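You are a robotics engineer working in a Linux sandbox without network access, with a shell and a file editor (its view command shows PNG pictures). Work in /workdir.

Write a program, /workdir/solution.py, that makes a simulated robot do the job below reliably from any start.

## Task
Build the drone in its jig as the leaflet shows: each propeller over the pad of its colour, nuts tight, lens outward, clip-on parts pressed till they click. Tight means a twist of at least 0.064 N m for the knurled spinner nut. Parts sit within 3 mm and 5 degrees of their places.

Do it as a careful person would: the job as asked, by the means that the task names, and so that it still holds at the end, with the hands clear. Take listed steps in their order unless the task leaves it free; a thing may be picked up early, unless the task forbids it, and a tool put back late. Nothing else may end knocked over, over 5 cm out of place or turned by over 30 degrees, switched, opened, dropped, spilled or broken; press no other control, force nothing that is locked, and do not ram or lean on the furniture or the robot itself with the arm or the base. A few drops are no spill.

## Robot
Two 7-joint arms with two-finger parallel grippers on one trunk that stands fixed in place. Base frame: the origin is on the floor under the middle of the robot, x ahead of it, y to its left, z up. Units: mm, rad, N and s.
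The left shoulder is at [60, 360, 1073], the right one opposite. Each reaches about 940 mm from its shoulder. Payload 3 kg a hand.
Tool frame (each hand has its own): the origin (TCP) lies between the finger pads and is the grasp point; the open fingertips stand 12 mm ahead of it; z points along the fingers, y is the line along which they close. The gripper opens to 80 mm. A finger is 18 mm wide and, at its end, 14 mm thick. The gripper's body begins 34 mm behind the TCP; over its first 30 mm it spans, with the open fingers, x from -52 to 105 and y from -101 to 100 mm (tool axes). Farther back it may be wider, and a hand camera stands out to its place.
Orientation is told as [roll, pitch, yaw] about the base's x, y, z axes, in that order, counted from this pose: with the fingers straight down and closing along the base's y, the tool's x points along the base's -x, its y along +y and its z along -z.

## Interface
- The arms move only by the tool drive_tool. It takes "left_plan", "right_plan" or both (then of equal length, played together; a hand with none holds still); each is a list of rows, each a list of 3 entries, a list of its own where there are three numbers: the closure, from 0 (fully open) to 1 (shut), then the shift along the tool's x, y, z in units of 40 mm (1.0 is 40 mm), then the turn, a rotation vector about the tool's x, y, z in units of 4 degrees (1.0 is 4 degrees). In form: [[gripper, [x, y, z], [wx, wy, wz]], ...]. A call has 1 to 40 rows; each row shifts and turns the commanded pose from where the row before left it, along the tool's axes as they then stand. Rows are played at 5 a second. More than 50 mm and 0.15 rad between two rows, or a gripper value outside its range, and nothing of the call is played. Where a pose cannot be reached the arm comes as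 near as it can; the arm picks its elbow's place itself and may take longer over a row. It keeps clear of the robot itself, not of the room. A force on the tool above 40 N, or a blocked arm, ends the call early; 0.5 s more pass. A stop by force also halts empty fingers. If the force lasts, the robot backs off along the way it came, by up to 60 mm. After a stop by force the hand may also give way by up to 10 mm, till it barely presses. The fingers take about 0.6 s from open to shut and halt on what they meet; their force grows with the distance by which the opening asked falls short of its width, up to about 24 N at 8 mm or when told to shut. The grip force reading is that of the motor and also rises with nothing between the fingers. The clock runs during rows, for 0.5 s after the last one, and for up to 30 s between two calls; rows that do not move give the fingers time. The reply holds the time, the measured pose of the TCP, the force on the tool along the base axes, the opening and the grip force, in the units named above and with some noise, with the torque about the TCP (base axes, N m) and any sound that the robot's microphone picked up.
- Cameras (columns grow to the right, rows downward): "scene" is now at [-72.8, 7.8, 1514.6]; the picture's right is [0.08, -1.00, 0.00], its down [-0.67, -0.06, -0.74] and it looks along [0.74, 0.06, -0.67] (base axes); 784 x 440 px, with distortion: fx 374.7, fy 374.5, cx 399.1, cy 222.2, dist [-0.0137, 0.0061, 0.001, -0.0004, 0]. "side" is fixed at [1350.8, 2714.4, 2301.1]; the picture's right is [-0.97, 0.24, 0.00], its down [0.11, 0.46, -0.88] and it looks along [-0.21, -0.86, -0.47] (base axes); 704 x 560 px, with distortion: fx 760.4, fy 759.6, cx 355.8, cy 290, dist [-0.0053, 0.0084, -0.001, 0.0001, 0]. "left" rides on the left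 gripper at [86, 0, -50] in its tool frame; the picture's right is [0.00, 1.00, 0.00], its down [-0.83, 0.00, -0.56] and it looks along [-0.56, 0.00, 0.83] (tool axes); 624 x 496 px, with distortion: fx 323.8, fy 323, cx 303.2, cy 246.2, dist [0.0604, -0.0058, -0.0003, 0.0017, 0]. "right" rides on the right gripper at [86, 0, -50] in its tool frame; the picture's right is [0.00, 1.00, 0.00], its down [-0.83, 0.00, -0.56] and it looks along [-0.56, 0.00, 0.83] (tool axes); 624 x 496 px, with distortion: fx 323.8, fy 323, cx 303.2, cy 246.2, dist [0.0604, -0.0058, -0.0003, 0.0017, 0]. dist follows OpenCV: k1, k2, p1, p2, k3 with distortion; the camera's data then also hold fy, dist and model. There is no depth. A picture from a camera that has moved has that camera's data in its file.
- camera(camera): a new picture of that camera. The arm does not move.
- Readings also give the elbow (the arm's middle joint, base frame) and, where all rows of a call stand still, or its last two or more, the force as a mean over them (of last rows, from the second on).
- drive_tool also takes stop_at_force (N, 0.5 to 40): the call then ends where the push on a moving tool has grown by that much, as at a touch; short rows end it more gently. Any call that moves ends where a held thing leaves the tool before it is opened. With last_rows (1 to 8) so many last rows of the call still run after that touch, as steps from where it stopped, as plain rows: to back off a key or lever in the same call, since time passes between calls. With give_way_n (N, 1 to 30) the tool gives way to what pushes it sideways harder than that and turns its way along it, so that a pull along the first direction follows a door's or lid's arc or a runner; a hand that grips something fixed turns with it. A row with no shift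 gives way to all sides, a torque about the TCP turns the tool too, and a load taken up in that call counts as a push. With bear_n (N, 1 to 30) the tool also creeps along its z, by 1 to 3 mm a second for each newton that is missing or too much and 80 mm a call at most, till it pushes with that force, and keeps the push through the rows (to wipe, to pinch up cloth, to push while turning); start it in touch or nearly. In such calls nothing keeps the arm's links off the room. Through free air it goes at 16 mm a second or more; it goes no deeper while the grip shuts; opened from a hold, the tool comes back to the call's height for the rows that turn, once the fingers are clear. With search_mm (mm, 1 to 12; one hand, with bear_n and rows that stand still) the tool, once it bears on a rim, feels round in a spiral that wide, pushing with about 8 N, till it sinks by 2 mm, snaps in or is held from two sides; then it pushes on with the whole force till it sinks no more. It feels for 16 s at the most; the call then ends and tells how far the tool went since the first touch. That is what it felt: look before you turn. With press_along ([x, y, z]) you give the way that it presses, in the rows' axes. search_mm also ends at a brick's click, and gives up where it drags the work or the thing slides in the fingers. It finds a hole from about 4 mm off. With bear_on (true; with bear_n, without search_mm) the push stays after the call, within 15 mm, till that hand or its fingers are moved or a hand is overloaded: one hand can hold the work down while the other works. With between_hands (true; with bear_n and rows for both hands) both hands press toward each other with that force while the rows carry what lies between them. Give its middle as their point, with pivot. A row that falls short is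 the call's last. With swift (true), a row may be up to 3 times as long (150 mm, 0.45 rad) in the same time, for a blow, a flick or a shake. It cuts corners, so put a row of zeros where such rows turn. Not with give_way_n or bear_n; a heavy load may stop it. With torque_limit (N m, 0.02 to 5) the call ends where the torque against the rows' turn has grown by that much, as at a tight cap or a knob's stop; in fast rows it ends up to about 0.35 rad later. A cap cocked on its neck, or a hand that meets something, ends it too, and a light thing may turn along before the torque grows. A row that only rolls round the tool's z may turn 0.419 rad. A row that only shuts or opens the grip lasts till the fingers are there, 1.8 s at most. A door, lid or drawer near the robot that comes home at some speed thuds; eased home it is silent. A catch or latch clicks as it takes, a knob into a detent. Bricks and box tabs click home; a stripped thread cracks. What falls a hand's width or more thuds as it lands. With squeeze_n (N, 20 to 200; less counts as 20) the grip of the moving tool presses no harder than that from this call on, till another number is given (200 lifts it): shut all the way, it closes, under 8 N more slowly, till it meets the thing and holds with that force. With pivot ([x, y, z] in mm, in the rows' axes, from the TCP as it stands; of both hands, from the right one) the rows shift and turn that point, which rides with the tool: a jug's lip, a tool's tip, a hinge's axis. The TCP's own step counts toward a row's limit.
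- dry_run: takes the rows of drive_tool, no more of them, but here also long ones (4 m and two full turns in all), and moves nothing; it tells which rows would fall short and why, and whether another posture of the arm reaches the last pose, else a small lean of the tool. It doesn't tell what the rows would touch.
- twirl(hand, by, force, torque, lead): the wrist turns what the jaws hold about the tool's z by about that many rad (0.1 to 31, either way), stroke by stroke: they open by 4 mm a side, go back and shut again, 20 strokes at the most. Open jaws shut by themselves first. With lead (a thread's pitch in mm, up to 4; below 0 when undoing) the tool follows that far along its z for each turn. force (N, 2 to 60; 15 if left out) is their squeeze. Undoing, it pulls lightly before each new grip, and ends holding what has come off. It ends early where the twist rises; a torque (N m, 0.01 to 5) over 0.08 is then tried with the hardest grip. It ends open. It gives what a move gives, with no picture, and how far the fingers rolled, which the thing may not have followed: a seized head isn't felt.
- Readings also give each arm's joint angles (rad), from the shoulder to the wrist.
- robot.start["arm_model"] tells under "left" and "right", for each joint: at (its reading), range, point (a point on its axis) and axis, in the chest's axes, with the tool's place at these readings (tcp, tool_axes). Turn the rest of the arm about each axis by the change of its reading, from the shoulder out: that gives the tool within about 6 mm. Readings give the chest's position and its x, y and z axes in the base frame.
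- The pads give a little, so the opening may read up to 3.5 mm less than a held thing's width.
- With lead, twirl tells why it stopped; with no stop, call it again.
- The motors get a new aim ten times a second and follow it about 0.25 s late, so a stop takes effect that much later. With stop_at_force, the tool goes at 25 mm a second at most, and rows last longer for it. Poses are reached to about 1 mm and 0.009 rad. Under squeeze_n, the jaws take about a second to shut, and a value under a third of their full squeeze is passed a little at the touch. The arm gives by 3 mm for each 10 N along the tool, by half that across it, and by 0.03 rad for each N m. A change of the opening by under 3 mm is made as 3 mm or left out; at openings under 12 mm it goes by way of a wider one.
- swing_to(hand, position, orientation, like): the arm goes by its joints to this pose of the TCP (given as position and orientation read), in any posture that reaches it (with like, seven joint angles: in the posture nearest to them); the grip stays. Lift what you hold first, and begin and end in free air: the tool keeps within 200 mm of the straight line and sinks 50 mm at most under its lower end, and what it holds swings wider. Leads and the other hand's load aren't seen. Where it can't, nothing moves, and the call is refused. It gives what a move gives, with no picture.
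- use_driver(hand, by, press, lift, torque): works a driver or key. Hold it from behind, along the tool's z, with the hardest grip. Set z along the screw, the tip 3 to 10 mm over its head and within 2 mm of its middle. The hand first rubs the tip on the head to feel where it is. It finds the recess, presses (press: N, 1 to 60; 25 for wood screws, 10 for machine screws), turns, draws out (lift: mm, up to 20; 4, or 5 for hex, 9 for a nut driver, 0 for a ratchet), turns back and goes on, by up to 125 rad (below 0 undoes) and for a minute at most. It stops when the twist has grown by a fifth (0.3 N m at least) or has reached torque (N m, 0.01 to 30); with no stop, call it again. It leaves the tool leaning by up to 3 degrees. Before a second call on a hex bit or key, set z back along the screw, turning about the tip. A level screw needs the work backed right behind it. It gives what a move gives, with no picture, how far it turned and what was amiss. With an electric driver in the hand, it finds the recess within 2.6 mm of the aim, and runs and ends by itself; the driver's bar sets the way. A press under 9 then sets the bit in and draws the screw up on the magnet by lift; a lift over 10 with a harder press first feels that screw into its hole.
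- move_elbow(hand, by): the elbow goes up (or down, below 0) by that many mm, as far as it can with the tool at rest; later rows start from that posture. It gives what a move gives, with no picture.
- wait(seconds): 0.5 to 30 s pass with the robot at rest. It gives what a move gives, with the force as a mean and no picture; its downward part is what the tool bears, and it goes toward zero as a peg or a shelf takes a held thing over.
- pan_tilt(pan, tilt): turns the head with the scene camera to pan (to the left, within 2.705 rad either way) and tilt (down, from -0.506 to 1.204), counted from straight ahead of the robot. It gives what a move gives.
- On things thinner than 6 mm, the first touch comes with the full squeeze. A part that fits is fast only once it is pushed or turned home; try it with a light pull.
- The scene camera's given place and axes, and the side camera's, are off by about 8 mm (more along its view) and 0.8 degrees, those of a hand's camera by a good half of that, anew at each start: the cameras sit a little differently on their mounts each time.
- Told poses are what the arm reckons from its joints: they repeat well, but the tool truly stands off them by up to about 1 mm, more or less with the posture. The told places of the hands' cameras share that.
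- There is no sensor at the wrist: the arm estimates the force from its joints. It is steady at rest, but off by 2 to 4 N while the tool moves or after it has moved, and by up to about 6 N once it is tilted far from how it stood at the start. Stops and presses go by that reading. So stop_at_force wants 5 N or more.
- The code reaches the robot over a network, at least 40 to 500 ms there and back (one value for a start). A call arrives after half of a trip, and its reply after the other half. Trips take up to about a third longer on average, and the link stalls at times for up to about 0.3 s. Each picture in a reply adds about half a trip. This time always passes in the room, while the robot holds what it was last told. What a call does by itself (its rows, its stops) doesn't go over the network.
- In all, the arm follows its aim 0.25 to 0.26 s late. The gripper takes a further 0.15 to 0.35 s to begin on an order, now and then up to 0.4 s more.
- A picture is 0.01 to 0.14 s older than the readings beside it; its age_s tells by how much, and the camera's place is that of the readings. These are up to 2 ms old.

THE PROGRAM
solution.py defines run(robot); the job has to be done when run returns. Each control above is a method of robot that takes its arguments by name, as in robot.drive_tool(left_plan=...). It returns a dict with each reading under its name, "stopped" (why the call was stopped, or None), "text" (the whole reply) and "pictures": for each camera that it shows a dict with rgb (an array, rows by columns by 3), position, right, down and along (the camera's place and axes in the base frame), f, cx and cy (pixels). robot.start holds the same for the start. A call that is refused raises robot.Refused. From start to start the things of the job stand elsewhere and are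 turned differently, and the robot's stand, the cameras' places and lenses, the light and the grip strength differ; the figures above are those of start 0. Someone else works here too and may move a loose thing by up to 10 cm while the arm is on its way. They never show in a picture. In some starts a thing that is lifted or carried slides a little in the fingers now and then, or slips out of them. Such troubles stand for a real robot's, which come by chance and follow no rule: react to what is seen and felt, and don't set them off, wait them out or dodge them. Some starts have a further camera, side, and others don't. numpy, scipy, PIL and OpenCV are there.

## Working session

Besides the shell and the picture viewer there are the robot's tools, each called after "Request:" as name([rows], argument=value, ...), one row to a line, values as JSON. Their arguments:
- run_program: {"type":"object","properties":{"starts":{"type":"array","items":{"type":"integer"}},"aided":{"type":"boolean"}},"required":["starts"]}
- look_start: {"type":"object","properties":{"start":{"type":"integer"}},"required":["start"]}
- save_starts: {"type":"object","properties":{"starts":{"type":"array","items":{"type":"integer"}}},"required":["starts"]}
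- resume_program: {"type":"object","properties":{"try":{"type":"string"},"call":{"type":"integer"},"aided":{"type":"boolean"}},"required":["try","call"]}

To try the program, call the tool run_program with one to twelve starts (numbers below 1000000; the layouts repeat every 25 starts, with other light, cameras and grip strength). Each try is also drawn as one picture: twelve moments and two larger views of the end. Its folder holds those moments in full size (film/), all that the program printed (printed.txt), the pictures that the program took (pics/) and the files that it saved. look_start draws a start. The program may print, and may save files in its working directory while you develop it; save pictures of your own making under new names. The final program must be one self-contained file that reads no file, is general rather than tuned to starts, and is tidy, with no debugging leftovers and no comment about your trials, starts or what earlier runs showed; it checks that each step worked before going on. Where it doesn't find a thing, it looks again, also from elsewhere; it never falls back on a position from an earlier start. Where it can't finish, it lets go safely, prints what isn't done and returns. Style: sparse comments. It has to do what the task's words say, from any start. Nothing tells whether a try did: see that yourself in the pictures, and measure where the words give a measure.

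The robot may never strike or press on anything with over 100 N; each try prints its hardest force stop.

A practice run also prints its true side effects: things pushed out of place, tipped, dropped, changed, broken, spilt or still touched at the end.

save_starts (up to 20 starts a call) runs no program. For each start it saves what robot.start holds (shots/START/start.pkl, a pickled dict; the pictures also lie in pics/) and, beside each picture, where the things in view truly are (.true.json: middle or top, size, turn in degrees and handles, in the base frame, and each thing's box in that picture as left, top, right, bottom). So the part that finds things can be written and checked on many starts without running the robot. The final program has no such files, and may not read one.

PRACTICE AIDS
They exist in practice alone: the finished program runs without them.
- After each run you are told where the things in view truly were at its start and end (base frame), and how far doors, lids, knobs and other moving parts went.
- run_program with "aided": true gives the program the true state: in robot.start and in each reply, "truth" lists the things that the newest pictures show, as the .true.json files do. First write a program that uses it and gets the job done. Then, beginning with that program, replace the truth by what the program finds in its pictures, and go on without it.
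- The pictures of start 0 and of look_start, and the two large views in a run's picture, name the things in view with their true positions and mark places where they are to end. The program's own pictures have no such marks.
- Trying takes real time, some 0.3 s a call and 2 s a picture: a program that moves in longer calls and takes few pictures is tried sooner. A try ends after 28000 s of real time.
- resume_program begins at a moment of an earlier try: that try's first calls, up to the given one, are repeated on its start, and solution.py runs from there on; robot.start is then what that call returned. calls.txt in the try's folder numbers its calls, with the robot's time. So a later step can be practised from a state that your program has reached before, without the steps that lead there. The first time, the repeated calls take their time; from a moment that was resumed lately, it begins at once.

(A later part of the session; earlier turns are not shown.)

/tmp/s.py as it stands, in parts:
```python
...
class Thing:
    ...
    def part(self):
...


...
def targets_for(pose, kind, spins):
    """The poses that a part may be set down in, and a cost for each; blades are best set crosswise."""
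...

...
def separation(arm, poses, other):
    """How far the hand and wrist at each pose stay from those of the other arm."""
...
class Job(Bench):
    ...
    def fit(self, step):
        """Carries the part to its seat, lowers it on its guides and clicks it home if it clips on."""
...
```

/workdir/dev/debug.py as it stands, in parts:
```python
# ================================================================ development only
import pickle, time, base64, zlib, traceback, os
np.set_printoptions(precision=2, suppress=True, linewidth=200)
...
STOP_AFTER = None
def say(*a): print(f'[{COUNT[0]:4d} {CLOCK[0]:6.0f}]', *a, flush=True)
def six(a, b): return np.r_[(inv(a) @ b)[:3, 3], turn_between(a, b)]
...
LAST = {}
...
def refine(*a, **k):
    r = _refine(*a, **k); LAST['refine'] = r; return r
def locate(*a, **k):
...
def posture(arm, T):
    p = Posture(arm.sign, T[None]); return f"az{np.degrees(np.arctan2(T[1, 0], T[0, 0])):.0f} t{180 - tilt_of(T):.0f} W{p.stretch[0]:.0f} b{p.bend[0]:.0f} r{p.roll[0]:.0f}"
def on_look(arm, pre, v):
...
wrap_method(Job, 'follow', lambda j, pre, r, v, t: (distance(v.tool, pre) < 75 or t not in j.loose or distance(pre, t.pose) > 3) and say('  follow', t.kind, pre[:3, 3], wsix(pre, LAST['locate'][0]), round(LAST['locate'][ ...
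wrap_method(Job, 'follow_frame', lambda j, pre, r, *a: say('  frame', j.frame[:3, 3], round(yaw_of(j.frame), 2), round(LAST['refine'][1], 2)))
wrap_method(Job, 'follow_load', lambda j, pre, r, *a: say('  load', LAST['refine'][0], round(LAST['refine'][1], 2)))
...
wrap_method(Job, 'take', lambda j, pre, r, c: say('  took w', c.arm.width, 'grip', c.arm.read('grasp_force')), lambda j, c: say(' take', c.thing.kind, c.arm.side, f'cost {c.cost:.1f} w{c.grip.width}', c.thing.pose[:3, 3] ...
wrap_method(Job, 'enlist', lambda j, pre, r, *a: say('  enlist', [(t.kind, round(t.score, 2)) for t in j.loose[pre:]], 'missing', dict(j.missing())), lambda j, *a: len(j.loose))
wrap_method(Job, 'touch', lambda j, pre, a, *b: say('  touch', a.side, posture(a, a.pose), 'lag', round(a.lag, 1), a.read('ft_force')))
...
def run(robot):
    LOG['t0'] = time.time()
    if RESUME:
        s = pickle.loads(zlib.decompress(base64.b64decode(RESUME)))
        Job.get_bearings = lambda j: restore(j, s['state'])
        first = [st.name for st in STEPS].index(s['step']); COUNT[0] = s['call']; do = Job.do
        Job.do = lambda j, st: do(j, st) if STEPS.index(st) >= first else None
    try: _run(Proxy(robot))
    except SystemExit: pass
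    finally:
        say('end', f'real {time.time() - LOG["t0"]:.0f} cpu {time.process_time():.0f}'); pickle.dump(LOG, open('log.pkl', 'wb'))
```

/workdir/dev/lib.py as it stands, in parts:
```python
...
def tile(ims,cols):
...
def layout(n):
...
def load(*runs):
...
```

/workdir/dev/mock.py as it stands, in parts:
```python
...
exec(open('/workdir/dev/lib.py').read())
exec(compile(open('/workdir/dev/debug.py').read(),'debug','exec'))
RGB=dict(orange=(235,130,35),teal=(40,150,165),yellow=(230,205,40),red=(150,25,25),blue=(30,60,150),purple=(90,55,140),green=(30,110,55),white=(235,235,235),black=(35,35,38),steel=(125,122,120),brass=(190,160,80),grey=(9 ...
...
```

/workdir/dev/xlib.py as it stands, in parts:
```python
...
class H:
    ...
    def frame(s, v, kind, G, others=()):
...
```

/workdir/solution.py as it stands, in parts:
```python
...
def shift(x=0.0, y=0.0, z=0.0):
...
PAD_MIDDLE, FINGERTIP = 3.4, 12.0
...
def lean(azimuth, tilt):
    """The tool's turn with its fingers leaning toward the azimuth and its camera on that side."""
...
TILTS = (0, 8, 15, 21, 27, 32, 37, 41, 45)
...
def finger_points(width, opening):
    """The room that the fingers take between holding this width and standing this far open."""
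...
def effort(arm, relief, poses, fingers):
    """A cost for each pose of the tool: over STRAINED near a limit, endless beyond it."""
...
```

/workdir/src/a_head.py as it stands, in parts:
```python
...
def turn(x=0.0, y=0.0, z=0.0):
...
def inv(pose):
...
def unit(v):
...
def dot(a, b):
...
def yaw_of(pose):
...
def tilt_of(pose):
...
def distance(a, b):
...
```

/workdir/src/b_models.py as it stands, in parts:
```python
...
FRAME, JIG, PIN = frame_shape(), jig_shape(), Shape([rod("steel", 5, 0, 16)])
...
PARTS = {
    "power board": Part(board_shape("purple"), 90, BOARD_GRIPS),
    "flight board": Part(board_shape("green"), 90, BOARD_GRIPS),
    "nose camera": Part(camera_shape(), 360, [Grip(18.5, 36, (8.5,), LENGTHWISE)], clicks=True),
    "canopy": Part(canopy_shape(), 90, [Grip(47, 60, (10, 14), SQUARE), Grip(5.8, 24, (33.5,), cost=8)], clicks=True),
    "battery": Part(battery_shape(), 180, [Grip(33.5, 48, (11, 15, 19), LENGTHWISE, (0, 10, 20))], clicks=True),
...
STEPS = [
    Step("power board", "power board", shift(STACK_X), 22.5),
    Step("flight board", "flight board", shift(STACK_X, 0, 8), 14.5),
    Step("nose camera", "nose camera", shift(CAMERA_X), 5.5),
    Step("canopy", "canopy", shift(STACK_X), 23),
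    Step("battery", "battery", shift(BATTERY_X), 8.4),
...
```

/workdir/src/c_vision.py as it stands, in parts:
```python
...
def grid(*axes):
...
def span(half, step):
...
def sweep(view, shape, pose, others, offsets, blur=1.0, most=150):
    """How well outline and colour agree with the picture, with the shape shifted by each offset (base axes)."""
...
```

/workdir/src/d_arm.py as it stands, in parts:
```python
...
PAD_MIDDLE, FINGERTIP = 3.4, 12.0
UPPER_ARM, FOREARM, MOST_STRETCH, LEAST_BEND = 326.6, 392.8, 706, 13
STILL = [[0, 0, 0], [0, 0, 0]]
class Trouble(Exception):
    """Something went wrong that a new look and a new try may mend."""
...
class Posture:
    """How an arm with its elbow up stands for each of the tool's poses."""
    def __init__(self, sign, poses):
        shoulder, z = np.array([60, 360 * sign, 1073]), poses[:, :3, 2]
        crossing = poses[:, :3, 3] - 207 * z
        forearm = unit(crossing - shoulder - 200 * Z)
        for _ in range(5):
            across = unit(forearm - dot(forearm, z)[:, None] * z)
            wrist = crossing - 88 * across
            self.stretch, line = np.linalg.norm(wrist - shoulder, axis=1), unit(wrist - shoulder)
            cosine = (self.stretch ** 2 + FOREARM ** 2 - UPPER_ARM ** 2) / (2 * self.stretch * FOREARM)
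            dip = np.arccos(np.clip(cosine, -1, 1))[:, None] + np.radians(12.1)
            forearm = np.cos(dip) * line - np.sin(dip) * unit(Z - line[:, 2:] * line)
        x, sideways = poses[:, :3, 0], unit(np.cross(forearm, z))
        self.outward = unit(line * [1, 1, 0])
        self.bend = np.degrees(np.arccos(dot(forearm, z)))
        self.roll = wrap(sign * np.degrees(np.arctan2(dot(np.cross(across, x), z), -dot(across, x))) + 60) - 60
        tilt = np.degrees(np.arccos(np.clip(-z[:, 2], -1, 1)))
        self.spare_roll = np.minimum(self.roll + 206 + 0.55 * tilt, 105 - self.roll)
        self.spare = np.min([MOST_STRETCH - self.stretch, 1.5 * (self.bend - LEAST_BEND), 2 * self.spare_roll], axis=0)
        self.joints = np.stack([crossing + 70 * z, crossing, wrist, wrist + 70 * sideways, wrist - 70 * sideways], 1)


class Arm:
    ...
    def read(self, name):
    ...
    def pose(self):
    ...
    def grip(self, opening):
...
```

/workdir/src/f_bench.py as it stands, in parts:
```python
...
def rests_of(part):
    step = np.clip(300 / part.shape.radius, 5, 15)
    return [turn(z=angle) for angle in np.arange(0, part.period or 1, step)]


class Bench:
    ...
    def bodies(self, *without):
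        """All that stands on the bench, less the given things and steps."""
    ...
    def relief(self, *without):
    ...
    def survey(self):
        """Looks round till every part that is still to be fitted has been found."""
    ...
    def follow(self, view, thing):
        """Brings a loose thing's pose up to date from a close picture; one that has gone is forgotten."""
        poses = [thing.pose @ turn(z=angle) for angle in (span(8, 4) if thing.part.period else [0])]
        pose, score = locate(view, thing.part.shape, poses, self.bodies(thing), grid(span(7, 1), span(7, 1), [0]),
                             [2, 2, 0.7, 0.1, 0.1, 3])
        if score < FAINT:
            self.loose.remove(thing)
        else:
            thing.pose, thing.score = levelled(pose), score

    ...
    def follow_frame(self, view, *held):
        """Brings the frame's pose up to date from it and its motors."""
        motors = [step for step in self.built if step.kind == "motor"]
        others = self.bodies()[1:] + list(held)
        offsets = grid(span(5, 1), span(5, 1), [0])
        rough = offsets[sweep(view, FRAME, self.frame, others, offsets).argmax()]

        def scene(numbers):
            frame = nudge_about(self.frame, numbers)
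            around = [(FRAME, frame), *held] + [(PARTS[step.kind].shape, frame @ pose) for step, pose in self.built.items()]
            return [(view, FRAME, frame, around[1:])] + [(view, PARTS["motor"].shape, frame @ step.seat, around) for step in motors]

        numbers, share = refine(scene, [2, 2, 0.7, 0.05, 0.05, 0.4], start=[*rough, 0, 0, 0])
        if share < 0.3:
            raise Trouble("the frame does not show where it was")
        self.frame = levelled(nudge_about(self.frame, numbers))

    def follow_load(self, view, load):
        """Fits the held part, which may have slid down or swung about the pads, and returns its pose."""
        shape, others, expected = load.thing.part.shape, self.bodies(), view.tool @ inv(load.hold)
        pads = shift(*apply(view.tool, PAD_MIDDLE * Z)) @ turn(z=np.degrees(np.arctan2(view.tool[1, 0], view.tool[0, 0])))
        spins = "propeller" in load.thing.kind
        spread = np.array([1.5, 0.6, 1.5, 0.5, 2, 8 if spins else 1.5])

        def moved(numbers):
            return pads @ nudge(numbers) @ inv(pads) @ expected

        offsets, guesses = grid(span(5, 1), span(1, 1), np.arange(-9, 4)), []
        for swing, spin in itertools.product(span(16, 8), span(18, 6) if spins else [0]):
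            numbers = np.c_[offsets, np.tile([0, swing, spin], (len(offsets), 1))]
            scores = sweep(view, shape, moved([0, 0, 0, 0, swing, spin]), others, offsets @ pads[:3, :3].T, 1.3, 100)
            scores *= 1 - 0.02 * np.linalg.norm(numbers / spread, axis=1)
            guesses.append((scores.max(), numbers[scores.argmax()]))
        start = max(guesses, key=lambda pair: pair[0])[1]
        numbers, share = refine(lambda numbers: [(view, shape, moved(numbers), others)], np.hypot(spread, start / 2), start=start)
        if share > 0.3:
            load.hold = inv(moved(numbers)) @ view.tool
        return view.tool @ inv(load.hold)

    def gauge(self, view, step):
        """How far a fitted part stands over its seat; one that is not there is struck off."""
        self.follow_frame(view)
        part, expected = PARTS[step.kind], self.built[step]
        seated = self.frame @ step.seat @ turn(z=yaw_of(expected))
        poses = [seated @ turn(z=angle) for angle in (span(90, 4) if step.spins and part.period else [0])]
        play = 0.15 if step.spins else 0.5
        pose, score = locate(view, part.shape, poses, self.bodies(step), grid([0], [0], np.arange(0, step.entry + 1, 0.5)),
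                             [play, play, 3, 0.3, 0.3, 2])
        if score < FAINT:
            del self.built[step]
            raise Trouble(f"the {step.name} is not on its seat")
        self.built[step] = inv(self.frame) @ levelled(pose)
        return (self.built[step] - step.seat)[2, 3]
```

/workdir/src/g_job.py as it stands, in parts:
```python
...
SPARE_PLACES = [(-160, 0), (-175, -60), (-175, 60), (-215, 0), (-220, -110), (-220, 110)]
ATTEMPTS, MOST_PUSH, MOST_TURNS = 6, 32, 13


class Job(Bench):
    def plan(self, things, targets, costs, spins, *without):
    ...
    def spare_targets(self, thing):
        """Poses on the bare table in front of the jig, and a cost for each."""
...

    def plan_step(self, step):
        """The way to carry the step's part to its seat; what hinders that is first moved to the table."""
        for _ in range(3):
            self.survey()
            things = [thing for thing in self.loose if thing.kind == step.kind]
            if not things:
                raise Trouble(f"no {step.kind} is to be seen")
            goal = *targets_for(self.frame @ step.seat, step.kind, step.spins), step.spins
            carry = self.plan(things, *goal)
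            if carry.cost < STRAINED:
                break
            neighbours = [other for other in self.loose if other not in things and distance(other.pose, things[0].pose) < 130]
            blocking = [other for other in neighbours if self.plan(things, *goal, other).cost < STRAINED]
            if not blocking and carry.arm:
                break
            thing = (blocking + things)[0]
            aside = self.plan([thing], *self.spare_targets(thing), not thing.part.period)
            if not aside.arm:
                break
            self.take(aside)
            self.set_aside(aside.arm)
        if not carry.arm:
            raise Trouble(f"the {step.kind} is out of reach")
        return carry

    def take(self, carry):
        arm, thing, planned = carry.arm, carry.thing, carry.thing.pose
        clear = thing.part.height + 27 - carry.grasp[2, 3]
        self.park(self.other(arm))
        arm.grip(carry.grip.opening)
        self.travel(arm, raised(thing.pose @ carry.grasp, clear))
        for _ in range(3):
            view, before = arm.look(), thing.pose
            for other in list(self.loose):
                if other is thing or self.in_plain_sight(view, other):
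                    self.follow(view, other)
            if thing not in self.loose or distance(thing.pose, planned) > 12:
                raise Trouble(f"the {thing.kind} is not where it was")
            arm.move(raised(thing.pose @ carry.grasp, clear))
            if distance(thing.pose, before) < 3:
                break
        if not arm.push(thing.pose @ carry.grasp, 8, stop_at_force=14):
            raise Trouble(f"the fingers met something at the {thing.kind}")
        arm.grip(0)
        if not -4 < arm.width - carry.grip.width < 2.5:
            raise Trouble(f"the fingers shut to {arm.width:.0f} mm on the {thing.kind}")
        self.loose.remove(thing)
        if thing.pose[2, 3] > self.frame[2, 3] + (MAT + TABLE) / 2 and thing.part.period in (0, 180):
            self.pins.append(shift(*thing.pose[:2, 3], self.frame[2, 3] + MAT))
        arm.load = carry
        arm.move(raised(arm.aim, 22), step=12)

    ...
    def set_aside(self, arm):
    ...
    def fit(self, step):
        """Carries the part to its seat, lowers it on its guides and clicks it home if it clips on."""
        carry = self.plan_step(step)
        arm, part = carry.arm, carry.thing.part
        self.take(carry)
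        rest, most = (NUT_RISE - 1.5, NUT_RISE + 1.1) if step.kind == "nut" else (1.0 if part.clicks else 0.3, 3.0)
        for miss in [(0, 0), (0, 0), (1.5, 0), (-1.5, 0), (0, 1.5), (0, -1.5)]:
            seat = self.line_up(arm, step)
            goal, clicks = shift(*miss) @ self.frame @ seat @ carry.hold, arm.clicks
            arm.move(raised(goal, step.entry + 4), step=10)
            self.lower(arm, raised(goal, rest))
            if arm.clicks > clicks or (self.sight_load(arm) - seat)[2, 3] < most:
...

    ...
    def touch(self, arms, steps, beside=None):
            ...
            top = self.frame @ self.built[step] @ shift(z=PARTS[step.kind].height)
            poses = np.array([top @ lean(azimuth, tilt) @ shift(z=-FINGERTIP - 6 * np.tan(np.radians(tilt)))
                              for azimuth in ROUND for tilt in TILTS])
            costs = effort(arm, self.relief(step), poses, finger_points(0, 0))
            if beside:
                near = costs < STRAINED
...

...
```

```bash
cd /workdir && cat > dev/sub.py <<'EOF'
def sub(f,a,b,n=1):
    f='/workdir/'+f; s=open(f).read(); assert s.count(a)>=1,(f,a); open(f,'w').write(s.replace(a,b,n))
EOF
python3 - <<'EOF'
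exec(open('/workdir/dev/sub.py').read())
sub('src/f_bench.py','''        others = self.bodies()[1:] + list(held)
        offsets = grid(span(5, 1), span(5, 1), [0])
        rough = offsets[sweep(view, FRAME, self.frame, others, offsets).argmax()]

''','''
''')
sub('src/f_bench.py','''        numbers, share = refine(scene, [2, 2, 0.7, 0.05, 0.05, 0.4], start=[*rough, 0, 0, 0])
        if share < 0.3:
''','''        offsets = grid(span(6, 0.75), span(6, 0.75), [0])
        rough = offsets[sum(sweep(*sight, offsets, 2.0) for sight in scene(np.zeros(6))).argmax()]
        fits = [refine(scene, [2, 2, 0.7, 0.05, 0.05, 0.4], (6, 4, 3, 2), start) for start in (0, [*rough, 0, 0, 0])]
        numbers, share = max(fits, key=lambda fit: fit[1])
        if share < 0.3:
''')
sub('src/f_bench.py','others, offsets @ pads[:3, :3].T, 1.3, 100)','others, offsets @ pads[:3, :3].T, 2.0, 100)')
sub('src/f_bench.py','''                             [2, 2, 0.7, 0.1, 0.1, 3])''','''                             [2, 2, 0.7, 0.1, 0.1, 3], 1.6)''')
sub('src/f_bench.py','''                             [play, play, 3, 0.3, 0.3, 2])''','''                             [play, play, 3, 0.3, 0.3, 2], 1.4)''')
sub('src/f_bench.py','''    step = np.clip(300 / part.shape.radius, 5, 15)
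    return [turn(z=angle) for angle in np.arange(0, part.period or 1, step)]''','''    """Of the turns in which a part looks the same, the one nearest to its place in the drone is taken."""
    return [turn(z=angle) for angle in span(part.period / 2, np.clip(300 / part.shape.radius, 5, 15))]''')
sub('dev/debug.py',"round(t.score, 2)) for t in j.loose[pre:]]","round(float(t.score), 2)) for t in j.loose[pre:]]")
sub('dev/debug.py',"round(yaw_of(j.frame), 2), round(LAST['refine'][1], 2)))","round(yaw_of(j.frame), 2), LAST['shares'][-2:]))")
sub('dev/debug.py',"LAST['refine'] = r; return r","LAST['refine'] = r; LAST['shares'] = LAST.get('shares', [])[-1:] + [round(r[1], 2)]; return r")
EOF
export OMP_NUM_THREADS=1; (timeout 560 python3 dev/mock.py 0 > /tmp/m0.txt 2>&1 &  timeout 560 python3 dev/mock.py 1 > /tmp/m1.txt 2>&1; wait); grep -v -E "  (load|frame|sight|lower|took|follow|gauge|enlist)" /tmp/m0.txt | cut -c1-200; echo; grep -v -E "  (load|frame|sight|lower|took|follow|gauge|enlist)|==" /tmp/m1.txt | cut -c1-200
```

```text
[  20     39]  bearings [769.75  62.24 781.93] [array([ 2.49, -2.18,  3.54,  0.14, -0.04,  0.32]), array([ 4.54,  1.53,  0.99,  0.32, -0.39, -0.3 ])] [984.58 183.47 745.17]
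[  20     39] == power board real 5 cpu 5
[  29     56]  take power board right cost 9.8 w38 [ 810.82 -122.9   748.  ] az7 t15 W662 b31 r-165 -> az0 t15 W687 b42 r-140
[  47     76] == flight board real 15 cpu 15
[  47     76]  take flight board right cost 9.8 w38 [ 820.08 -197.18  748.09] az7 t15 W652 b29 r-173 -> az0 t15 W686 b43 r-140
[  64     96] == nose camera real 17 cpu 17
[  64     96]  take nose camera right cost 7.0 w18.5 [ 693.47 -272.8   748.  ] az8 t0 W560 b33 r-180 -> az0 t0 W685 b56 r-147
[  83    119]     ! drive_tool None snap
[  84    121]   press True 803.4/3 803.7/6 803.5/9 803.5/12 803.7/15 803.8/18 803.9/0
[  87    123] == canopy real 18 cpu 19
[  87    123]  take canopy right cost 23.9 w5.8 [ 895.9  -115.53  747.57] az27 t32 W702 b24 r-202 -> az20 t32 W641 b13 r-149
[ 108    147]     ! drive_tool None snap
[ 109    149]   press True 831.0/4 831.2/7 831.0/10 831.2/13 831.1/16 830.9/19 830.9/0
[ 112    152] == battery real 20 cpu 20
[ 112    152]  take antenna right cost 9.2 w15.8 [ 887.65 -257.62  748.07] az0 t21 W685 b32 r-170 -> az-20 t21 W583 b32 r-92
[ 127    172]  take battery right cost 13.9 w33.5 [ 905.07 -192.35  748.31] az7 t27 W684 b22 r-171 -> az0 t27 W698 b36 r-132
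[ 147    196]     ! drive_tool None snap
[ 148    198]   press True 817.1/3 816.9/6 817.1/9 817.0/12 817.2/15 817.1/18 817.2/21 817.1/0
[ 151    200] == far left motor real 22 cpu 23
[ 151    200]  take motor left cost 9.1 w27.3 [ 671.87 -139.21  748.09] az-50 t15 W663 b32 r-195 -> az-10 t15 W687 b40 r-174
[ 171    231] == far right motor real 24 cpu 24
[ 171    231]  take motor right cost 12.1 w27.3 [ 736.9  -132.04  748.4 ] az-29 t32 W597 b27 r-79 -> az10 t32 W690 b21 r-153
[ 191    259] == near right motor real 26 cpu 26
[ 191    259]  take motor right cost 7.2 w27.3 [ 744.93 -196.12  748.36] az1 t0 W624 b42 r-168 -> az20 t0 W621 b45 r-172
[ 210    280] == near left motor real 27 cpu 27
[ 210    280]  take motor right cost 9.3 w27.3 [ 680.3  -204.21  748.53] az-39 t15 W540 b24 r-99 -> az20 t15 W681 b39 r-154
[ 229    303] == far left propeller real 29 cpu 29
[ 229    303]  take teal propeller left cost 15.7 w14 [765.02 375.77 756.27] az82 t15 W621 b42 r-80 -> az-30 t15 W687 b41 r-200
[ 247    331] == far right propeller real 31 cpu 31
[ 247    331]  take orange propeller left cost 20.6 w14 [625.59 395.02 755.84] az82 t37 W507 b43 r-42 -> az-30 t37 W704 b19 r-189
[ 264    354] == near right propeller real 33 cpu 33
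[ 264    354]  take teal propeller left cost 9.2 w14 [696.02 385.82 756.2 ] az82 t0 W557 b33 r-100 -> az90 t0 W652 b51 r-58
[ 281    377] == near left propeller real 35 cpu 35
[ 281    377]  take orange propeller left cost 9.5 w14 [833.91 366.92 756.25] az82 t0 W693 b56 r-99 -> az90 t0 W572 b39 r-72
[ 298    398] == far left nut real 37 cpu 37
[ 298    398]  take nut left cost 10.2 w15.7 [750.61 274.51 748.1 ] az80 t15 W619 b43 r-74 -> az-10 t15 W684 b41 r-174
[ 314    417]   strokes left 18 44.0 84.0 10
[ 356    617] == far right nut real 42 cpu 42
[ 356    617]  take nut right cost 14.3 w15.7 [612.39 293.61 747.98] az20 t41 W698 b24 r-106 -> az-10 t41 W690 b28 r-107
[ 373    645]   strokes right 26 48.0 56.0 7
[ 433    902] == near right nut real 47 cpu 47
[ 433    902]  take nut left cost 8.4 w15.7 [682.11 284.91 748.64] az50 t0 W548 b31 r-123 -> az-20 t0 W651 b52 r-168
[ 450    927]   strokes left 0 -119.19999999999999 285.6 12
[ 471   1012] == near left nut real 52 cpu 52
[ 471   1012]  take nut left cost 8.4 w15.7 [820.82 266.18 748.55] az50 t0 W686 b53 r-123 -> az-10 t0 W571 b40 r-172
[ 487   1035]   strokes left 0 -105.19999999999999 285.6 12
[ 508   1120] == antenna real 57 cpu 57
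[ 508   1120]  take antenna left cost 10.2 w15.8 [609.71  62.45 745.02] az20 t27 W514 b23 r-78 -> az-20 t27 W691 b29 r-179
[ 524   1149]   touch right az-0 t45 W553 b19 r-66 lag -0.0 [0. 0. 0.]
[ 530   1154]     ! drive_tool None snap
[ 533   1162]   press True 843.1/0 843.9/3 843.8/6 844.0/9 843.9/12 843.7/15 843.8/18 843.9/0
[ 536   1164] == puck real 59 cpu 59
[ 536   1164]  take puck right cost 8.4 w25.8 [ 768.58 -266.06  748.35] az-30 t15 W602 b26 r-124 -> az20 t15 W677 b40 r-165
[ 555   1192]     ! drive_tool None snap
[ 556   1194]   press True 832.9/4 832.8/7 832.8/10 832.7/13 832.9/16 832.7/19 832.6/0
The drone is built.
[ 559   1196]  RECOVER [('left', array([ 429.87,  480.03, 1019.98]), 32.0, array([0., 0., 0., 0., 0., 0., 0.])), ('right', array([752.74,  61.81, 855.19]), 40.0, array([0., 0., 0., 0., 0., 0., 0.]))]
[ 561   1203] end real 61 cpu 61
motor far left motor False None
orange propeller far right propeller False None
motor near left motor False None
teal propeller near right propeller False None
motor far right motor False None
teal propeller far left propeller False None
motor near right motor False None
orange propeller near left propeller False None
power board power board False None
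flight board flight board False None
nut far right nut False 0.0
nut near right nut False 0.0
nut far left nut False 0.0
nut near left nut False 0.0
nose camera nose camera True None
canopy canopy True None
battery battery True None
antenna antenna True None
puck puck True None

[  20     39]  bearings [769.84  62.33 781.89] [array([ 2.66, -2.15,  3.54,  0.15, -0.11,  0.36]), array([ 4.63,  1.56,  0.99,  0.34, -0.44, -0.29])] [984.6  199.96 745.47]
[  29     56]  take power board right cost 11.1 w38 [ 826.94 -118.88  747.95] az-2 t15 W680 b36 r-154 -> az-0 t15 W687 b42 r-140
[  47     76]  take flight board right cost 9.8 w38 [ 825.02 -194.04  748.05] az-2 t15 W658 b31 r-160 -> az-0 t15 W686 b43 r-140
[  64     96]  take nose camera right cost 6.9 w18.5 [ 688.61 -250.13  747.99] az-2 t0 W559 b33 r-168 -> az-0 t0 W685 b56 r-147
[  83    119]     ! drive_tool None snap
[  84    120]   press True 803.5/3 803.6/6 803.6/9 803.5/12 803.8/15 803.7/18 803.5/0
[  87    123]  take canopy right cost 28.1 w5.8 [ 912.05 -123.7   747.53] az-2 t45 W706 b15 r-128 -> az-0 t45 W648 b22 r-88
[ 109    148]     ! drive_tool None snap
[ 110    150]   press True 831.0/3 830.7/6 830.7/9 830.7/12 830.6/15 830.7/18 830.9/21 831.0/0
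[ 113    152]  take antenna right cost 9.1 w15.8 [ 882.35 -264.49  748.09] az0 t15 W694 b42 r-172 -> az0 t15 W574 b26 r-124
[ 128    173]  take battery right cost 13.7 w33.5 [ 909.64 -202.59  748.58] az-2 t27 W689 b25 r-156 -> az0 t27 W698 b36 r-132
[ 148    197]     ! drive_tool None snap
[ 149    198]   press True 817.1/3 816.8/6 817.1/9 817.1/12 817.0/15 817.0/18 817.0/21 816.9/0
[ 152    201]  take motor left cost 9.3 w27.3 [ 687.04 -114.67  748.06] az30 t15 W689 b50 r-99 -> az-10 t15 W687 b40 r-174
[ 172    232]  take motor right cost 12.1 w27.3 [ 749.69 -181.79  748.35] az-30 t27 W594 b24 r-90 -> az10 t27 W698 b29 r-158
[ 192    260]  take motor right cost 7.2 w27.3 [ 751.72 -116.93  748.38] az9 t0 W652 b47 r-170 -> az20 t0 W621 b45 r-172
[ 211    281]  take motor right cost 9.3 w27.3 [ 684.91 -180.05  748.39] az-40 t15 W552 b26 r-97 -> az20 t15 W681 b39 r-154
[ 230    303]  take teal propeller left cost 15.8 w14 [741.17 404.83 756.08] az92 t15 W606 b42 r-72 -> az-30 t15 W687 b41 r-200
[ 248    331]  take orange propeller left cost 20.3 w14 [811.   406.91 756.33] az92 t37 W687 b65 r-62 -> az-30 t37 W704 b19 r-189
[ 265    355]  take teal propeller left cost 9.2 w14 [670.84 401.99 756.37] az92 t0 W533 b30 r-92 -> az90 t0 W652 b51 r-58
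[ 282    378]  take orange propeller left cost 9.5 w14 [600.8  399.66 756.11] az92 t0 W464 b22 r-92 -> az90 t0 W572 b39 r-72
[ 299    399]  take nut left cost 9.9 w15.7 [815.02 304.52 748.11] az40 t15 W646 b34 r-120 -> az-10 t15 W684 b41 r-174
[ 315    418]   strokes left 18 44.0 84.0 10
[ 357    617]  take nut right cost 13.2 w15.7 [604.86 297.99 748.38] az30 t32 W698 b23 r-137 -> az-0 t32 W691 b27 r-136
[ 374    646]   strokes right 26 48.0 56.0 7
[ 434    902]  take nut left cost 8.1 w15.7 [744.65 302.41 748.  ] az10 t0 W608 b39 r-165 -> az-20 t0 W651 b52 r-168
[ 451    928]   strokes left 0 -119.19999999999999 285.6 12
[ 472   1013]  take nut left cost 8.3 w15.7 [675.35 300.28 748.48] az40 t0 W540 b30 r-134 -> az-10 t0 W571 b40 r-172
[ 488   1036]   strokes left 0 -105.19999999999999 285.6 12
[ 509   1120]  take antenna left cost 10.3 w15.8 [609.86  62.16 745.08] az20 t27 W514 b23 r-78 -> az-20 t27 W691 b29 r-180
[ 525   1150]   touch right az-0 t45 W553 b20 r-66 lag -0.2 [0. 0. 0.]
[ 531   1155]     ! drive_tool None snap
[ 534   1163]   press True 842.8/0 843.8/3 843.9/6 844.0/9 843.7/12 844.1/15 844.1/18 844.0/0
[ 537   1165]  take puck right cost 8.7 w25.8 [ 763.28 -253.97  748.33] az-30 t15 W599 b26 r-122 -> az20 t15 W677 b40 r-165
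[ 556   1193]     ! drive_tool None snap
[ 557   1194]   press True 832.8/4 832.8/7 832.7/10 832.7/13 832.8/16 832.7/19 832.7/0
The drone is built.
[ 560   1197]  RECOVER [('left', array([ 429.97,  479.84, 1020.02]), 32.0, array([0., 0., 0., 0., 0., 0., 0.])), ('right', array([753.47,  62.16, 855.16]), 40.0, array([0., 0., 0., 0., 0., 0., 0.]))]
[ 562   1204] end real 63 cpu 63
motor far left motor False None
orange propeller near left propeller False None
motor near left motor False None
teal propeller near right propeller False None
motor near right motor False None
teal propeller far left propeller False None
motor far right motor False None
orange propeller far right propeller False None
power board power board False None
flight board flight board False None
nut far right nut False 0.0
nut near left nut False 0.0
nut near right nut False 0.0
nut far left nut False 0.0
nose camera nose camera True None
canopy canopy True None
battery battery True None
antenna antenna True None
puck puck True None
```

```bash
cd /workdir && python3 - <<'EOF'
exec(open('/workdir/dev/sub.py').read())
sub('src/g_job.py','''            poses = np.array([top @ lean(azimuth, tilt) @ shift(z=-FINGERTIP - 6 * np.tan(np.radians(tilt)))
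                              for azimuth in ROUND for tilt in TILTS])
            costs = effort(arm, self.relief(step), poses, finger_points(0, 0))
''','''            poses = np.array([top @ lean(azimuth, tilt) @ shift(8 * (tilt > 0), 0, -FINGERTIP)
                              for azimuth in ROUND for tilt in TILTS])
            costs = effort(arm, self.relief(step), poses, finger_points(0, 0)) + 0.6 * np.tile(TILTS, len(ROUND))
''')
sub('dev/debug.py',"def say(*a): print(f'[{COUNT[0]:4d} {CLOCK[0]:6.0f}]', *a, flush=True)",
"""_print = print
OUT = sys.stdout if 'M0' in globals() else open('log.txt', 'w')
def say(*a): _print(f'[{COUNT[0]:4d} {CLOCK[0]:6.0f}]', *a, flush=True, file=OUT)
def print(*a):
    say('PRINT', *a)
    if OUT is not sys.stdout: _print(f'[{COUNT[0]}]', *a)""")
sub('dev/debug.py',"import pickle, time,","import sys, pickle, time,")
sub('dev/debug.py',"    except SystemExit: pass\n","    except SystemExit: pass\n    except Exception: print(traceback.format_exc()[-1500:])\n")
EOF
cat > dev/mk.sh <<'EOF'
#!/bin/bash
# mk.sh: debug build; mk.sh final: clean build
cd /workdir; if [ "$1" = final ]; then cat src/*.py > solution.py; else cat src/*.py dev/debug.py $1 > solution.py; fi; python3 -m py_compile solution.py
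EOF
chmod +x dev/mk.sh
export OMP_NUM_THREADS=1; (timeout 500 python3 dev/mock.py 4 > /tmp/m0.txt 2>&1 &  timeout 500 python3 dev/mock.py 7 > /tmp/m1.txt 2>&1; wait); grep -h -E "touch|PRINT [^a-z]|PRINT the|MOCK|take (canopy|batt|ant)" /tmp/m0.txt /tmp/m1.txt | cut -c1-200; dev/mk.sh
```

```text
[  87    125]  take canopy right cost 9.8 w47 [ 822.69 -160.75  747.65] az-0 t15 W662 b32 r-159 -> az-0 t15 W686 b43 r-140
[ 112    154]  take battery right cost 30.8 w33.5 [ 823.06 -238.6   748.22] az-0 t41 W583 b15 r-152 -> az-0 t41 W684 b24 r-107
[ 158    219] PRINT MOCK posture right [ 573.19 -203.21  825.47] [408.77] [7.04] [-182.3]
[ 158    219] PRINT MOCK posture right [ 577.81 -194.28  819.2 ] [397.12] [6.18] [-175.88]
[ 164    228] PRINT MOCK posture right [ 634.4  -139.87  813.14] [461.01] [5.41] [-177.95]
[ 164    228] PRINT MOCK posture right [ 643.89 -135.19  814.93] [486.54] [7.45] [-167.17]
[ 495   1121]  take antenna right cost 6.8 w15.8 [ 797.71 -301.36  748.49] az-10 t0 W655 b51 r-165 -> az0 t0 W608 b43 r-143
[ 512   1151]  take antenna left cost 10.2 w15.8 [609.76  62.06 745.18] az30 t27 W522 b29 r-72 -> az-20 t27 W691 b29 r-180
[ 529   1182]   touch right az10 t41 W533 b14 r-116 lag -0.0 [0. 0. 0.]
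[ 564   1230] PRINT The drone is built.
[  87    124]  take canopy right cost 11.7 w47 [ 834.47 -140.74  747.63] az2 t21 W664 b26 r-156 -> az-0 t21 W674 b35 r-133
[ 112    152]  take battery right cost 130.7 w33.5 [ 838.   -219.72  748.48] az2 t41 W599 b13 r-161 -> az-0 t41 W684 b24 r-106
[ 114    154] PRINT MOCK posture right [ 812.21 -204.8   842.19] [588.23] [7.28] [-163.55]
[ 158    217] PRINT MOCK posture right [ 585.2  -190.82  823.01] [422.86] [7.46] [-180.93]
[ 158    217] PRINT MOCK posture right [ 589.77 -182.32  817.21] [411.65] [5.34] [-175.14]
[ 164    227] PRINT MOCK posture right [ 623.47 -141.32  865.97] [451.17] [3.85] [-203.86]
[ 495   1110]  take antenna right cost 6.8 w15.8 [ 815.08 -283.18  748.48] az0 t0 W674 b54 r-174 -> az0 t0 W609 b43 r-142
[ 512   1140]  take antenna left cost 10.3 w15.8 [609.83  62.68 745.18] az20 t27 W514 b23 r-78 -> az-20 t27 W691 b29 r-180
[ 529   1171]   touch right az10 t41 W533 b14 r-115 lag -0.1 [0. 0. 0.]
[ 564   1219] PRINT The drone is built.
```

```bash
cd /workdir && python3 - <<'EOF'
exec(open('/workdir/dev/sub.py').read())
sub('src/d_arm.py','''        self.spare = np.min([MOST_STRETCH - self.stretch, 1.5 * (self.bend - LEAST_BEND), 2 * self.spare_roll], axis=0)
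''','''        self.twist = np.degrees(np.arccos(np.clip(dot(sideways, unit(np.cross(Z, forearm))), -1, 1)))
        self.spare = np.min([MOST_STRETCH - self.stretch, 1.5 * (self.bend - LEAST_BEND), 2 * self.spare_roll,
                             0.6 * (MOST_TWIST - self.twist)], axis=0)
''')
sub('src/d_arm.py','MOST_STRETCH, LEAST_BEND = 326.6, 392.8, 706, 13','MOST_STRETCH, LEAST_BEND, MOST_TWIST = 326.6, 392.8, 706, 13, 100')
sub('dev/debug.py',"r{p.roll[0]:.0f}\"","r{p.roll[0]:.0f} s{p.twist[0]:.0f}\"")
s=open('/workdir/src/g_job.py').read()
a=s.index('    def plan_step(self, step):'); b=s.index('    def take(self, carry):')
s=s[:a]+'''    def plan_aside(self, thing, *without):
        return self.plan([thing], *self.spare_targets(thing), not thing.part.period, *without)

    def plan_way(self, step, things, *without):
        """The cost of getting one of the things to the step's seat, the first carry, and whether that ends there:
        where no hand suits both ends, the part goes by way of the table."""
        goal = *targets_for(self.frame @ step.seat, step.kind, step.spins), step.spins
        direct = self.plan(things, *goal, *without)
        if direct.cost > EASY:
            aside = min((self.plan_aside(thing, *without) for thing in things), key=lambda carry: carry.cost)
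            if aside.arm:
                onward = self.plan([Thing(step.kind, aside.target)], *goal, aside.thing, *without)
                if max(aside.cost, onward.cost) + DETOUR < direct.cost:
                    return max(aside.cost, onward.cost) + DETOUR, aside, False
        return direct.cost, direct, True

    def fetch(self, step):
        """Takes the step's part, after moving to the table what is in the way, and returns the arm that holds it."""
        for _ in range(4):
            self.survey()
            things = [thing for thing in self.loose if thing.kind == step.kind]
            if not things:
                raise Trouble(f"no {step.kind} is to be seen")
            cost, carry, direct = self.plan_way(step, things)
            for other in self.loose:
                if cost > EASY and other not in things and distance(other.pose, (carry.thing or things[0]).pose) < 130:
                    aside = self.plan_aside(other)
                    detour = max(aside.cost, self.plan_way(step, things, other)[0]) + DETOUR
                    if detour < cost:
                        cost, carry, direct = detour, aside, False
            if not carry.arm:
                break
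            self.take(carry)
            if direct:
                return carry.arm
            self.set_aside(carry.arm)
        raise Trouble(f"the {step.kind} is out of reach")

'''+s[b:]
s=s.replace('''        carry = self.plan_step(step)
        arm, part = carry.arm, carry.thing.part
        self.take(carry)
''','''        arm, part = self.fetch(step), PARTS[step.kind]
''').replace('self.frame @ seat @ carry.hold, arm.clicks','self.frame @ seat @ arm.load.hold, arm.clicks').replace('ATTEMPTS, MOST_PUSH, MOST_TURNS = 6, 32, 13','ATTEMPTS, MOST_PUSH, MOST_TURNS = 6, 32, 13\nEASY, DETOUR = 23, 10')
open('/workdir/src/g_job.py','w').write(s)
EOF
cat > dev/p3.py <<'EOF'
"""planner only, all layouts"""
exec(open('dev/lib.py').read())
lay=pickle.load(open('dev/lay.pkl','rb'))
class Rb: start={f'{s}_{k}':v for s in('left','right') for k,v in (('position',[0,0,0]),('orientation',[0,0,0]))}
def desc(arm,T):
    p=Posture(arm.sign,T[None]); return f"az{np.degrees(np.arctan2(T[1,0],T[0,0])):.0f} W{p.stretch[0]:.0f} b{p.bend[0]:.0f} r{p.roll[0]:.0f} s{p.twist[0]:.0f}"
def take(j,c):
    line.append(f'{c.thing.kind[:3]}{c.cost:.0f}{c.arm.side[0]}{180-tilt_of(c.grasp):.0f}'+('S' if c.grip.cost else '')); c.arm.load=c; j.loose.remove(c.thing)
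    if sys.argv[1]=='v': print(line[-1],c.thing.pose[:2,3].round(),desc(c.arm,c.thing.pose@c.grasp),'|',desc(c.arm,c.target@c.hold))
    if c.thing.part.period in (0,180): j.pins.append(c.thing.pose)
def aside(j,a): a.load.thing.pose=a.load.target; j.loose.append(a.load.thing); a.load=None; line[-1]+='>'
Job.take=take; Job.set_aside=aside; Job.survey=lambda j:None
for n in map(int,sys.argv[2:]):
    j=Job(Rb); j.frame=shift(769.8,62.3,782); j.leaflet=lay[n][1]; j.loose=[Thing(k,P) for k,P in layout(n)]; line=[]; t=time.time()
    for st in STEPS:
        a=j.fetch(st); c=a.load; a.load=None; j.built[st]=inv(j.frame)@c.target
        if st.kind=='antenna' and sys.argv[1]=='v':
            for az0 in (-20,-40,-50):
                a.aim=j.frame@st.seat@turn(z=az0)@c.hold; print('antenna',desc(a,a.aim))
                for tilt in (0,8,15,21,27):
                    top=j.frame@STEPS[15].seat@shift(z=21); P=np.array([top@lean(az,tilt)@shift(z=-12) for az in ROUND]); e=effort(j.arms[1],j.relief(STEPS[15]),P,finger_points(0,0)); s=np.where(e<100,separation(j.arms[1],P,a),-99); print(tilt,ROUND[s.argmax()],s.max().round(),e[s.argmax()].round())
    print(n,' '.join(line),f'{time.time()-t:.0f}s',flush=True)
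EOF
export OMP_NUM_THREADS=1; python3 dev/p3.py v 4; (python3 dev/p3.py q $(seq 0 12) > /tmp/a.txt 2>&1 & python3 dev/p3.py q $(seq 13 24) > /tmp/b.txt 2>&1; wait); cat /tmp/a.txt /tmp/b.txt
```

```text
pow12r8 [ 738. -158.] az-0 W604 b30 r-159 s5 | az-0 W705 b54 r-145 s5
fli11r8 [ 738. -233.] az-0 W586 b27 r-166 s3 | az-0 W704 b54 r-145 s5
nos7r0 [ 603. -293.] az-0 W469 b23 r-173 s0 | az-0 W685 b56 r-147 s0
can10r15 [ 823. -161.] az-0 W662 b32 r-159 s7 | az-0 W686 b43 r-140 s12
bat16r0 [ 823. -239.] az180 W701 b58 r9 s0 | az40 W603 b39 r-183 s0
bat11l15 [610.  62.] az-140 W570 b43 r50 s20 | az-0 W686 b41 r-152 s9
mot9l15 [ 598. -223.] az-40 W666 b32 r-170 s4 | az-10 W687 b40 r-174 s2
mot12r32 [ 663. -158.] az-60 W563 b42 r-54 s51 | az10 W690 b21 r-153 s18
mot7r0 [ 598. -158.] az10 W496 b26 r-169 s0 | az20 W621 b45 r-172 s0
mot9r15 [ 663. -223.] az-50 W527 b25 r-88 s33 | az20 W681 b39 r-154 s8
tea16l15 [749. 340.] az93 W618 b45 r-67 s21 | az-30 W687 b41 r-200 s6
ora21l37 [610. 333.] az93 W519 b51 r-37 s49 | az-30 W704 b19 r-189 s7
tea9l0 [680. 336.] az93 W541 b31 r-85 s0 | az90 W652 b51 r-58 s0
ora9l0 [819. 344.] az93 W678 b52 r-86 s0 | az90 W572 b39 r-72 s0
nut12l21 [755. 238.] az-107 W643 b52 r61 s26 | az-10 W668 b30 r-173 s3
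nut12r27 [615. 231.] az13 W672 b28 r-119 s33 | az20 W693 b28 r-176 s2
nut14l0 [825. 242.] az123 W694 b55 r-48 s0 | az-20 W651 b52 r-168 s0
nut18l37 [685. 235.] az-97 W581 b51 r48 s51 | az40 W545 b36 r-63 s66
ant7r0 [ 798. -301.] az-10 W655 b51 r-165 s0 | az20 W562 b37 r-166 s0
ant10l27 [595.   2.] az20 W534 b27 r-77 s55 | az-20 W691 b29 r-180 s0
antenna az-20 W691 b29 r-180 s0
0 0 -34.0 3.0
8 100 -14.0 6.0
15 90 4.0 6.0
21 110 11.0 6.0
27 110 10.0 6.0
antenna az-40 W696 b34 r-213 s17
0 0 -23.0 3.0
8 100 -3.0 6.0
15 90 15.0 6.0
21 90 31.0 6.0
27 100 32.0 6.0
antenna az-50 W702 b39 r-226 s22
0 0 -13.0 3.0
8 50 9.0 5.0
15 90 28.0 6.0
21 80 44.0 7.0
27 90 45.0 6.0
puc9r15 [ 679. -295.] az-60 W534 b26 r-85 s32 | az20 W677 b40 r-165 s5
4 pow12r8 fli11r8 nos7r0 can10r15 bat16r0> bat11l15 mot9l15 mot12r32 mot7r0 mot9r15 tea16l15 ora21l37 tea9l0 ora9l0 nut12l21 nut12r27 nut14l0 nut18l37 ant7r0> ant10l27 puc9r15 4s
0 pow10r15 fli10r15 nos7r0 can24r32S ant9r21> bat14r27 mot9l15 mot12r32 mot7r0 mot9r15 tea16l15 ora21l37 tea9l0 ora10l0 nut10l15 nut14r41 nut8l0 nut8l0 ant10l27 puc8r15 4s
1 pow11r15 fli10r15 nos7r0 can27r45S ant9r15> bat14r27 mot9l15 mot12r32 mot7r0 mot9r15 tea16l15 ora20l37 tea9l0 ora10l0 nut10l15 nut13r32 nut8l0 nut8l0 ant10l27 puc9r15 4s
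2 pow10r15 fli10r15 nos7r0 can17r21S ant7r0> bat16r27 mot9l15 mot12r27 mot7r0 mot9l8 tea16l15 ora20l37 tea9l0 ora15l21S nut10l15 nut16l37 nut8l0 nut8l0 ant10l27 puc9r15 3s
3 pow10r15 fli10r15 nos7r0 can19r27S ant7r8> bat15r27 mot9l15 mot12r27 mot7r0 mot10r15 tea16l15 ora21l37 tea9l0 ora12l0 nut10l15 nut16l37 nut8l0 nut9l0 ant10l27 puc9r15 3s
4 pow12r8 fli11r8 nos7r0 can10r15 bat16r0> bat11l15 mot9l15 mot12r32 mot7r0 mot9r15 tea16l15 ora21l37 tea9l0 ora9l0 nut12l21 nut12r27 nut14l0 nut18l37 ant7r0> ant10l27 puc9r15 3s
5 pow10r15 fli10r15 nos7r0 can13r27 ant7r0> bat15r27 mot9l15 mot12r27 mot7r0 mot7l0 tea16l15 ora21l37 tea9l0 ora11l0 nut10l15 nut14r41 nut8l0 nut10l0 ant10l27 puc9r15 3s
6 pow13r8 fli11r15 nos7r0 can10r15 bat17r0> bat11l15 mot9l15 mot12r32 mot7r0 mot9l0 tea16l15 ora20l37 tea9l0 ora17l32S nut10l15 nut15l37 nut8l0 nut8l0 ant7r0> ant10l27 puc9r15 3s
7 pow12r8 fli11r15 nos7r0 can12r21 ant7r0> bat9r8> bat10l15 mot9l15 mot12r32 mot7r0 mot9r15 tea16l15 ora21l37 tea9l0 ora14l15S nut11l15 nut13r41 nut14l27 nut15l32 ant10l27 puc9r15 4s
8 pow10r15 fli10r15 nos7r0 can17r21S ant8r8> bat16r27 mot9l15 mot12r32 mot7r0 mot7l0 tea16l15 ora21l37 tea9l0 ora16l27S nut11l15 nut16l37 nut8l0 nut15l32 ant10l27 puc9r15 3s
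9 pow11r15 fli10r15 nos7r0 can17r32 ant7r8> bat14r27 mot9l15 mot12r32 mot7r0 mot9r15 tea16l15 ora21l37 tea9l0 ora9l0 nut11l15 nut12r32 nut12l0 nut16l37 ant10l27 puc9r15 3s
10 pow10r15 fli10r15 nos7r0 can13r27 ant7r8> bat15r27 mot9l15 mot12r27 mot7r0 mot9r15 tea16l15 ora21l37 tea9l0 ora17l32S nut13l21 nut16l37 nut14l27 nut21l41 ant10l27 puc9r15 2s
11 pow11r15 fli10r15 nos7r0 can23r41S ant9r21> bat14r27 mot9l15 mot12r32 mot7r0 mot9r15 tea16l15 ora20l37 tea9l0 ora9l0 nut10l15 nut14r41 nut8l0 nut8l0 ant10l27 puc8r15 4s
12 pow10r15 fli10r15 nos7r0 can17r21S ant7r8> bat16r27 mot9l15 mot12r32 mot7r0 mot7l0 tea16l15 ora20l37 tea9l0 ora16l27S nut11l15 nut16l37 nut9l0 nut14l27 ant10l27 puc9r15 3s
13 pow16r8 fli11r8 nos7r0 can10r15 bat16r0> bat11l15 mot9l15 mot12r32 mot7r0 mot8l8 tea16l15 ora20l37 tea9l0 ora13l15S nut10l15 nut16l37 nut8l0 nut15l37 ant7r0> ant10l27 puc9r15 3s
14 pow10r15 fli10r15 nos7r0 can14r27 ant7r8> bat15r27 mot9l15 mot12r32 mot7r0 mot9r15 tea16l15 ora21l37 tea9l0 ora15l21S nut10l15 nut16l37 nut8l0 nut8l0 ant10l27 puc9r15 3s
15 pow13r8 fli11r8 nos7r0 can10r15 bat14r0> bat11l15 mot9l15 mot12r32 mot7r0 mot9r15 tea16l15 ora21l37 tea9l0 ora16l27S nut10l15 nut16l37 nut8l0 nut10l0 ant7r0> ant10l27 puc9r15 3s
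16 pow12r15 fli11r15 nos7r0 can12r21 ant7r0> bat9r8> bat10l15 mot9l15 mot12r27 mot7r0 mot8l8 tea16l15 ora21l37 tea9l0 ora11l0 nut10l15 nut16l37 nut8l0 nut14l32 ant10l27 puc9r15 4s
17 pow10r15 fli10r15 nos7r0 can19r27S ant8r8> bat15r27 mot9l15 mot12r32 mot7r0 mot9r15 tea16l15 ora21l37 tea9l0 ora10l0 nut10l15 nut15r41 nut8l0 nut8l0 ant10l27 puc9r15 2s
18 pow11r15 fli10r15 nos7r0 can17r27 ant7r8> bat16r27 mot9l15 mot12r27 mot7r0 mot9l8 tea16l15 ora21l37 tea9l0 ora13l15S nut10l15 nut16l37 nut8l0 nut14l32 ant10l27 puc9r15 3s
Traceback (most recent call last):
  File "/workdir/dev/p3.py", line 16, in <module>
    a=j.fetch(st); c=a.load; a.load=None; j.built[st]=inv(j.frame)@c.target
  File "sol", line 1247, in fetch
Trouble: the nut is out of reach
```

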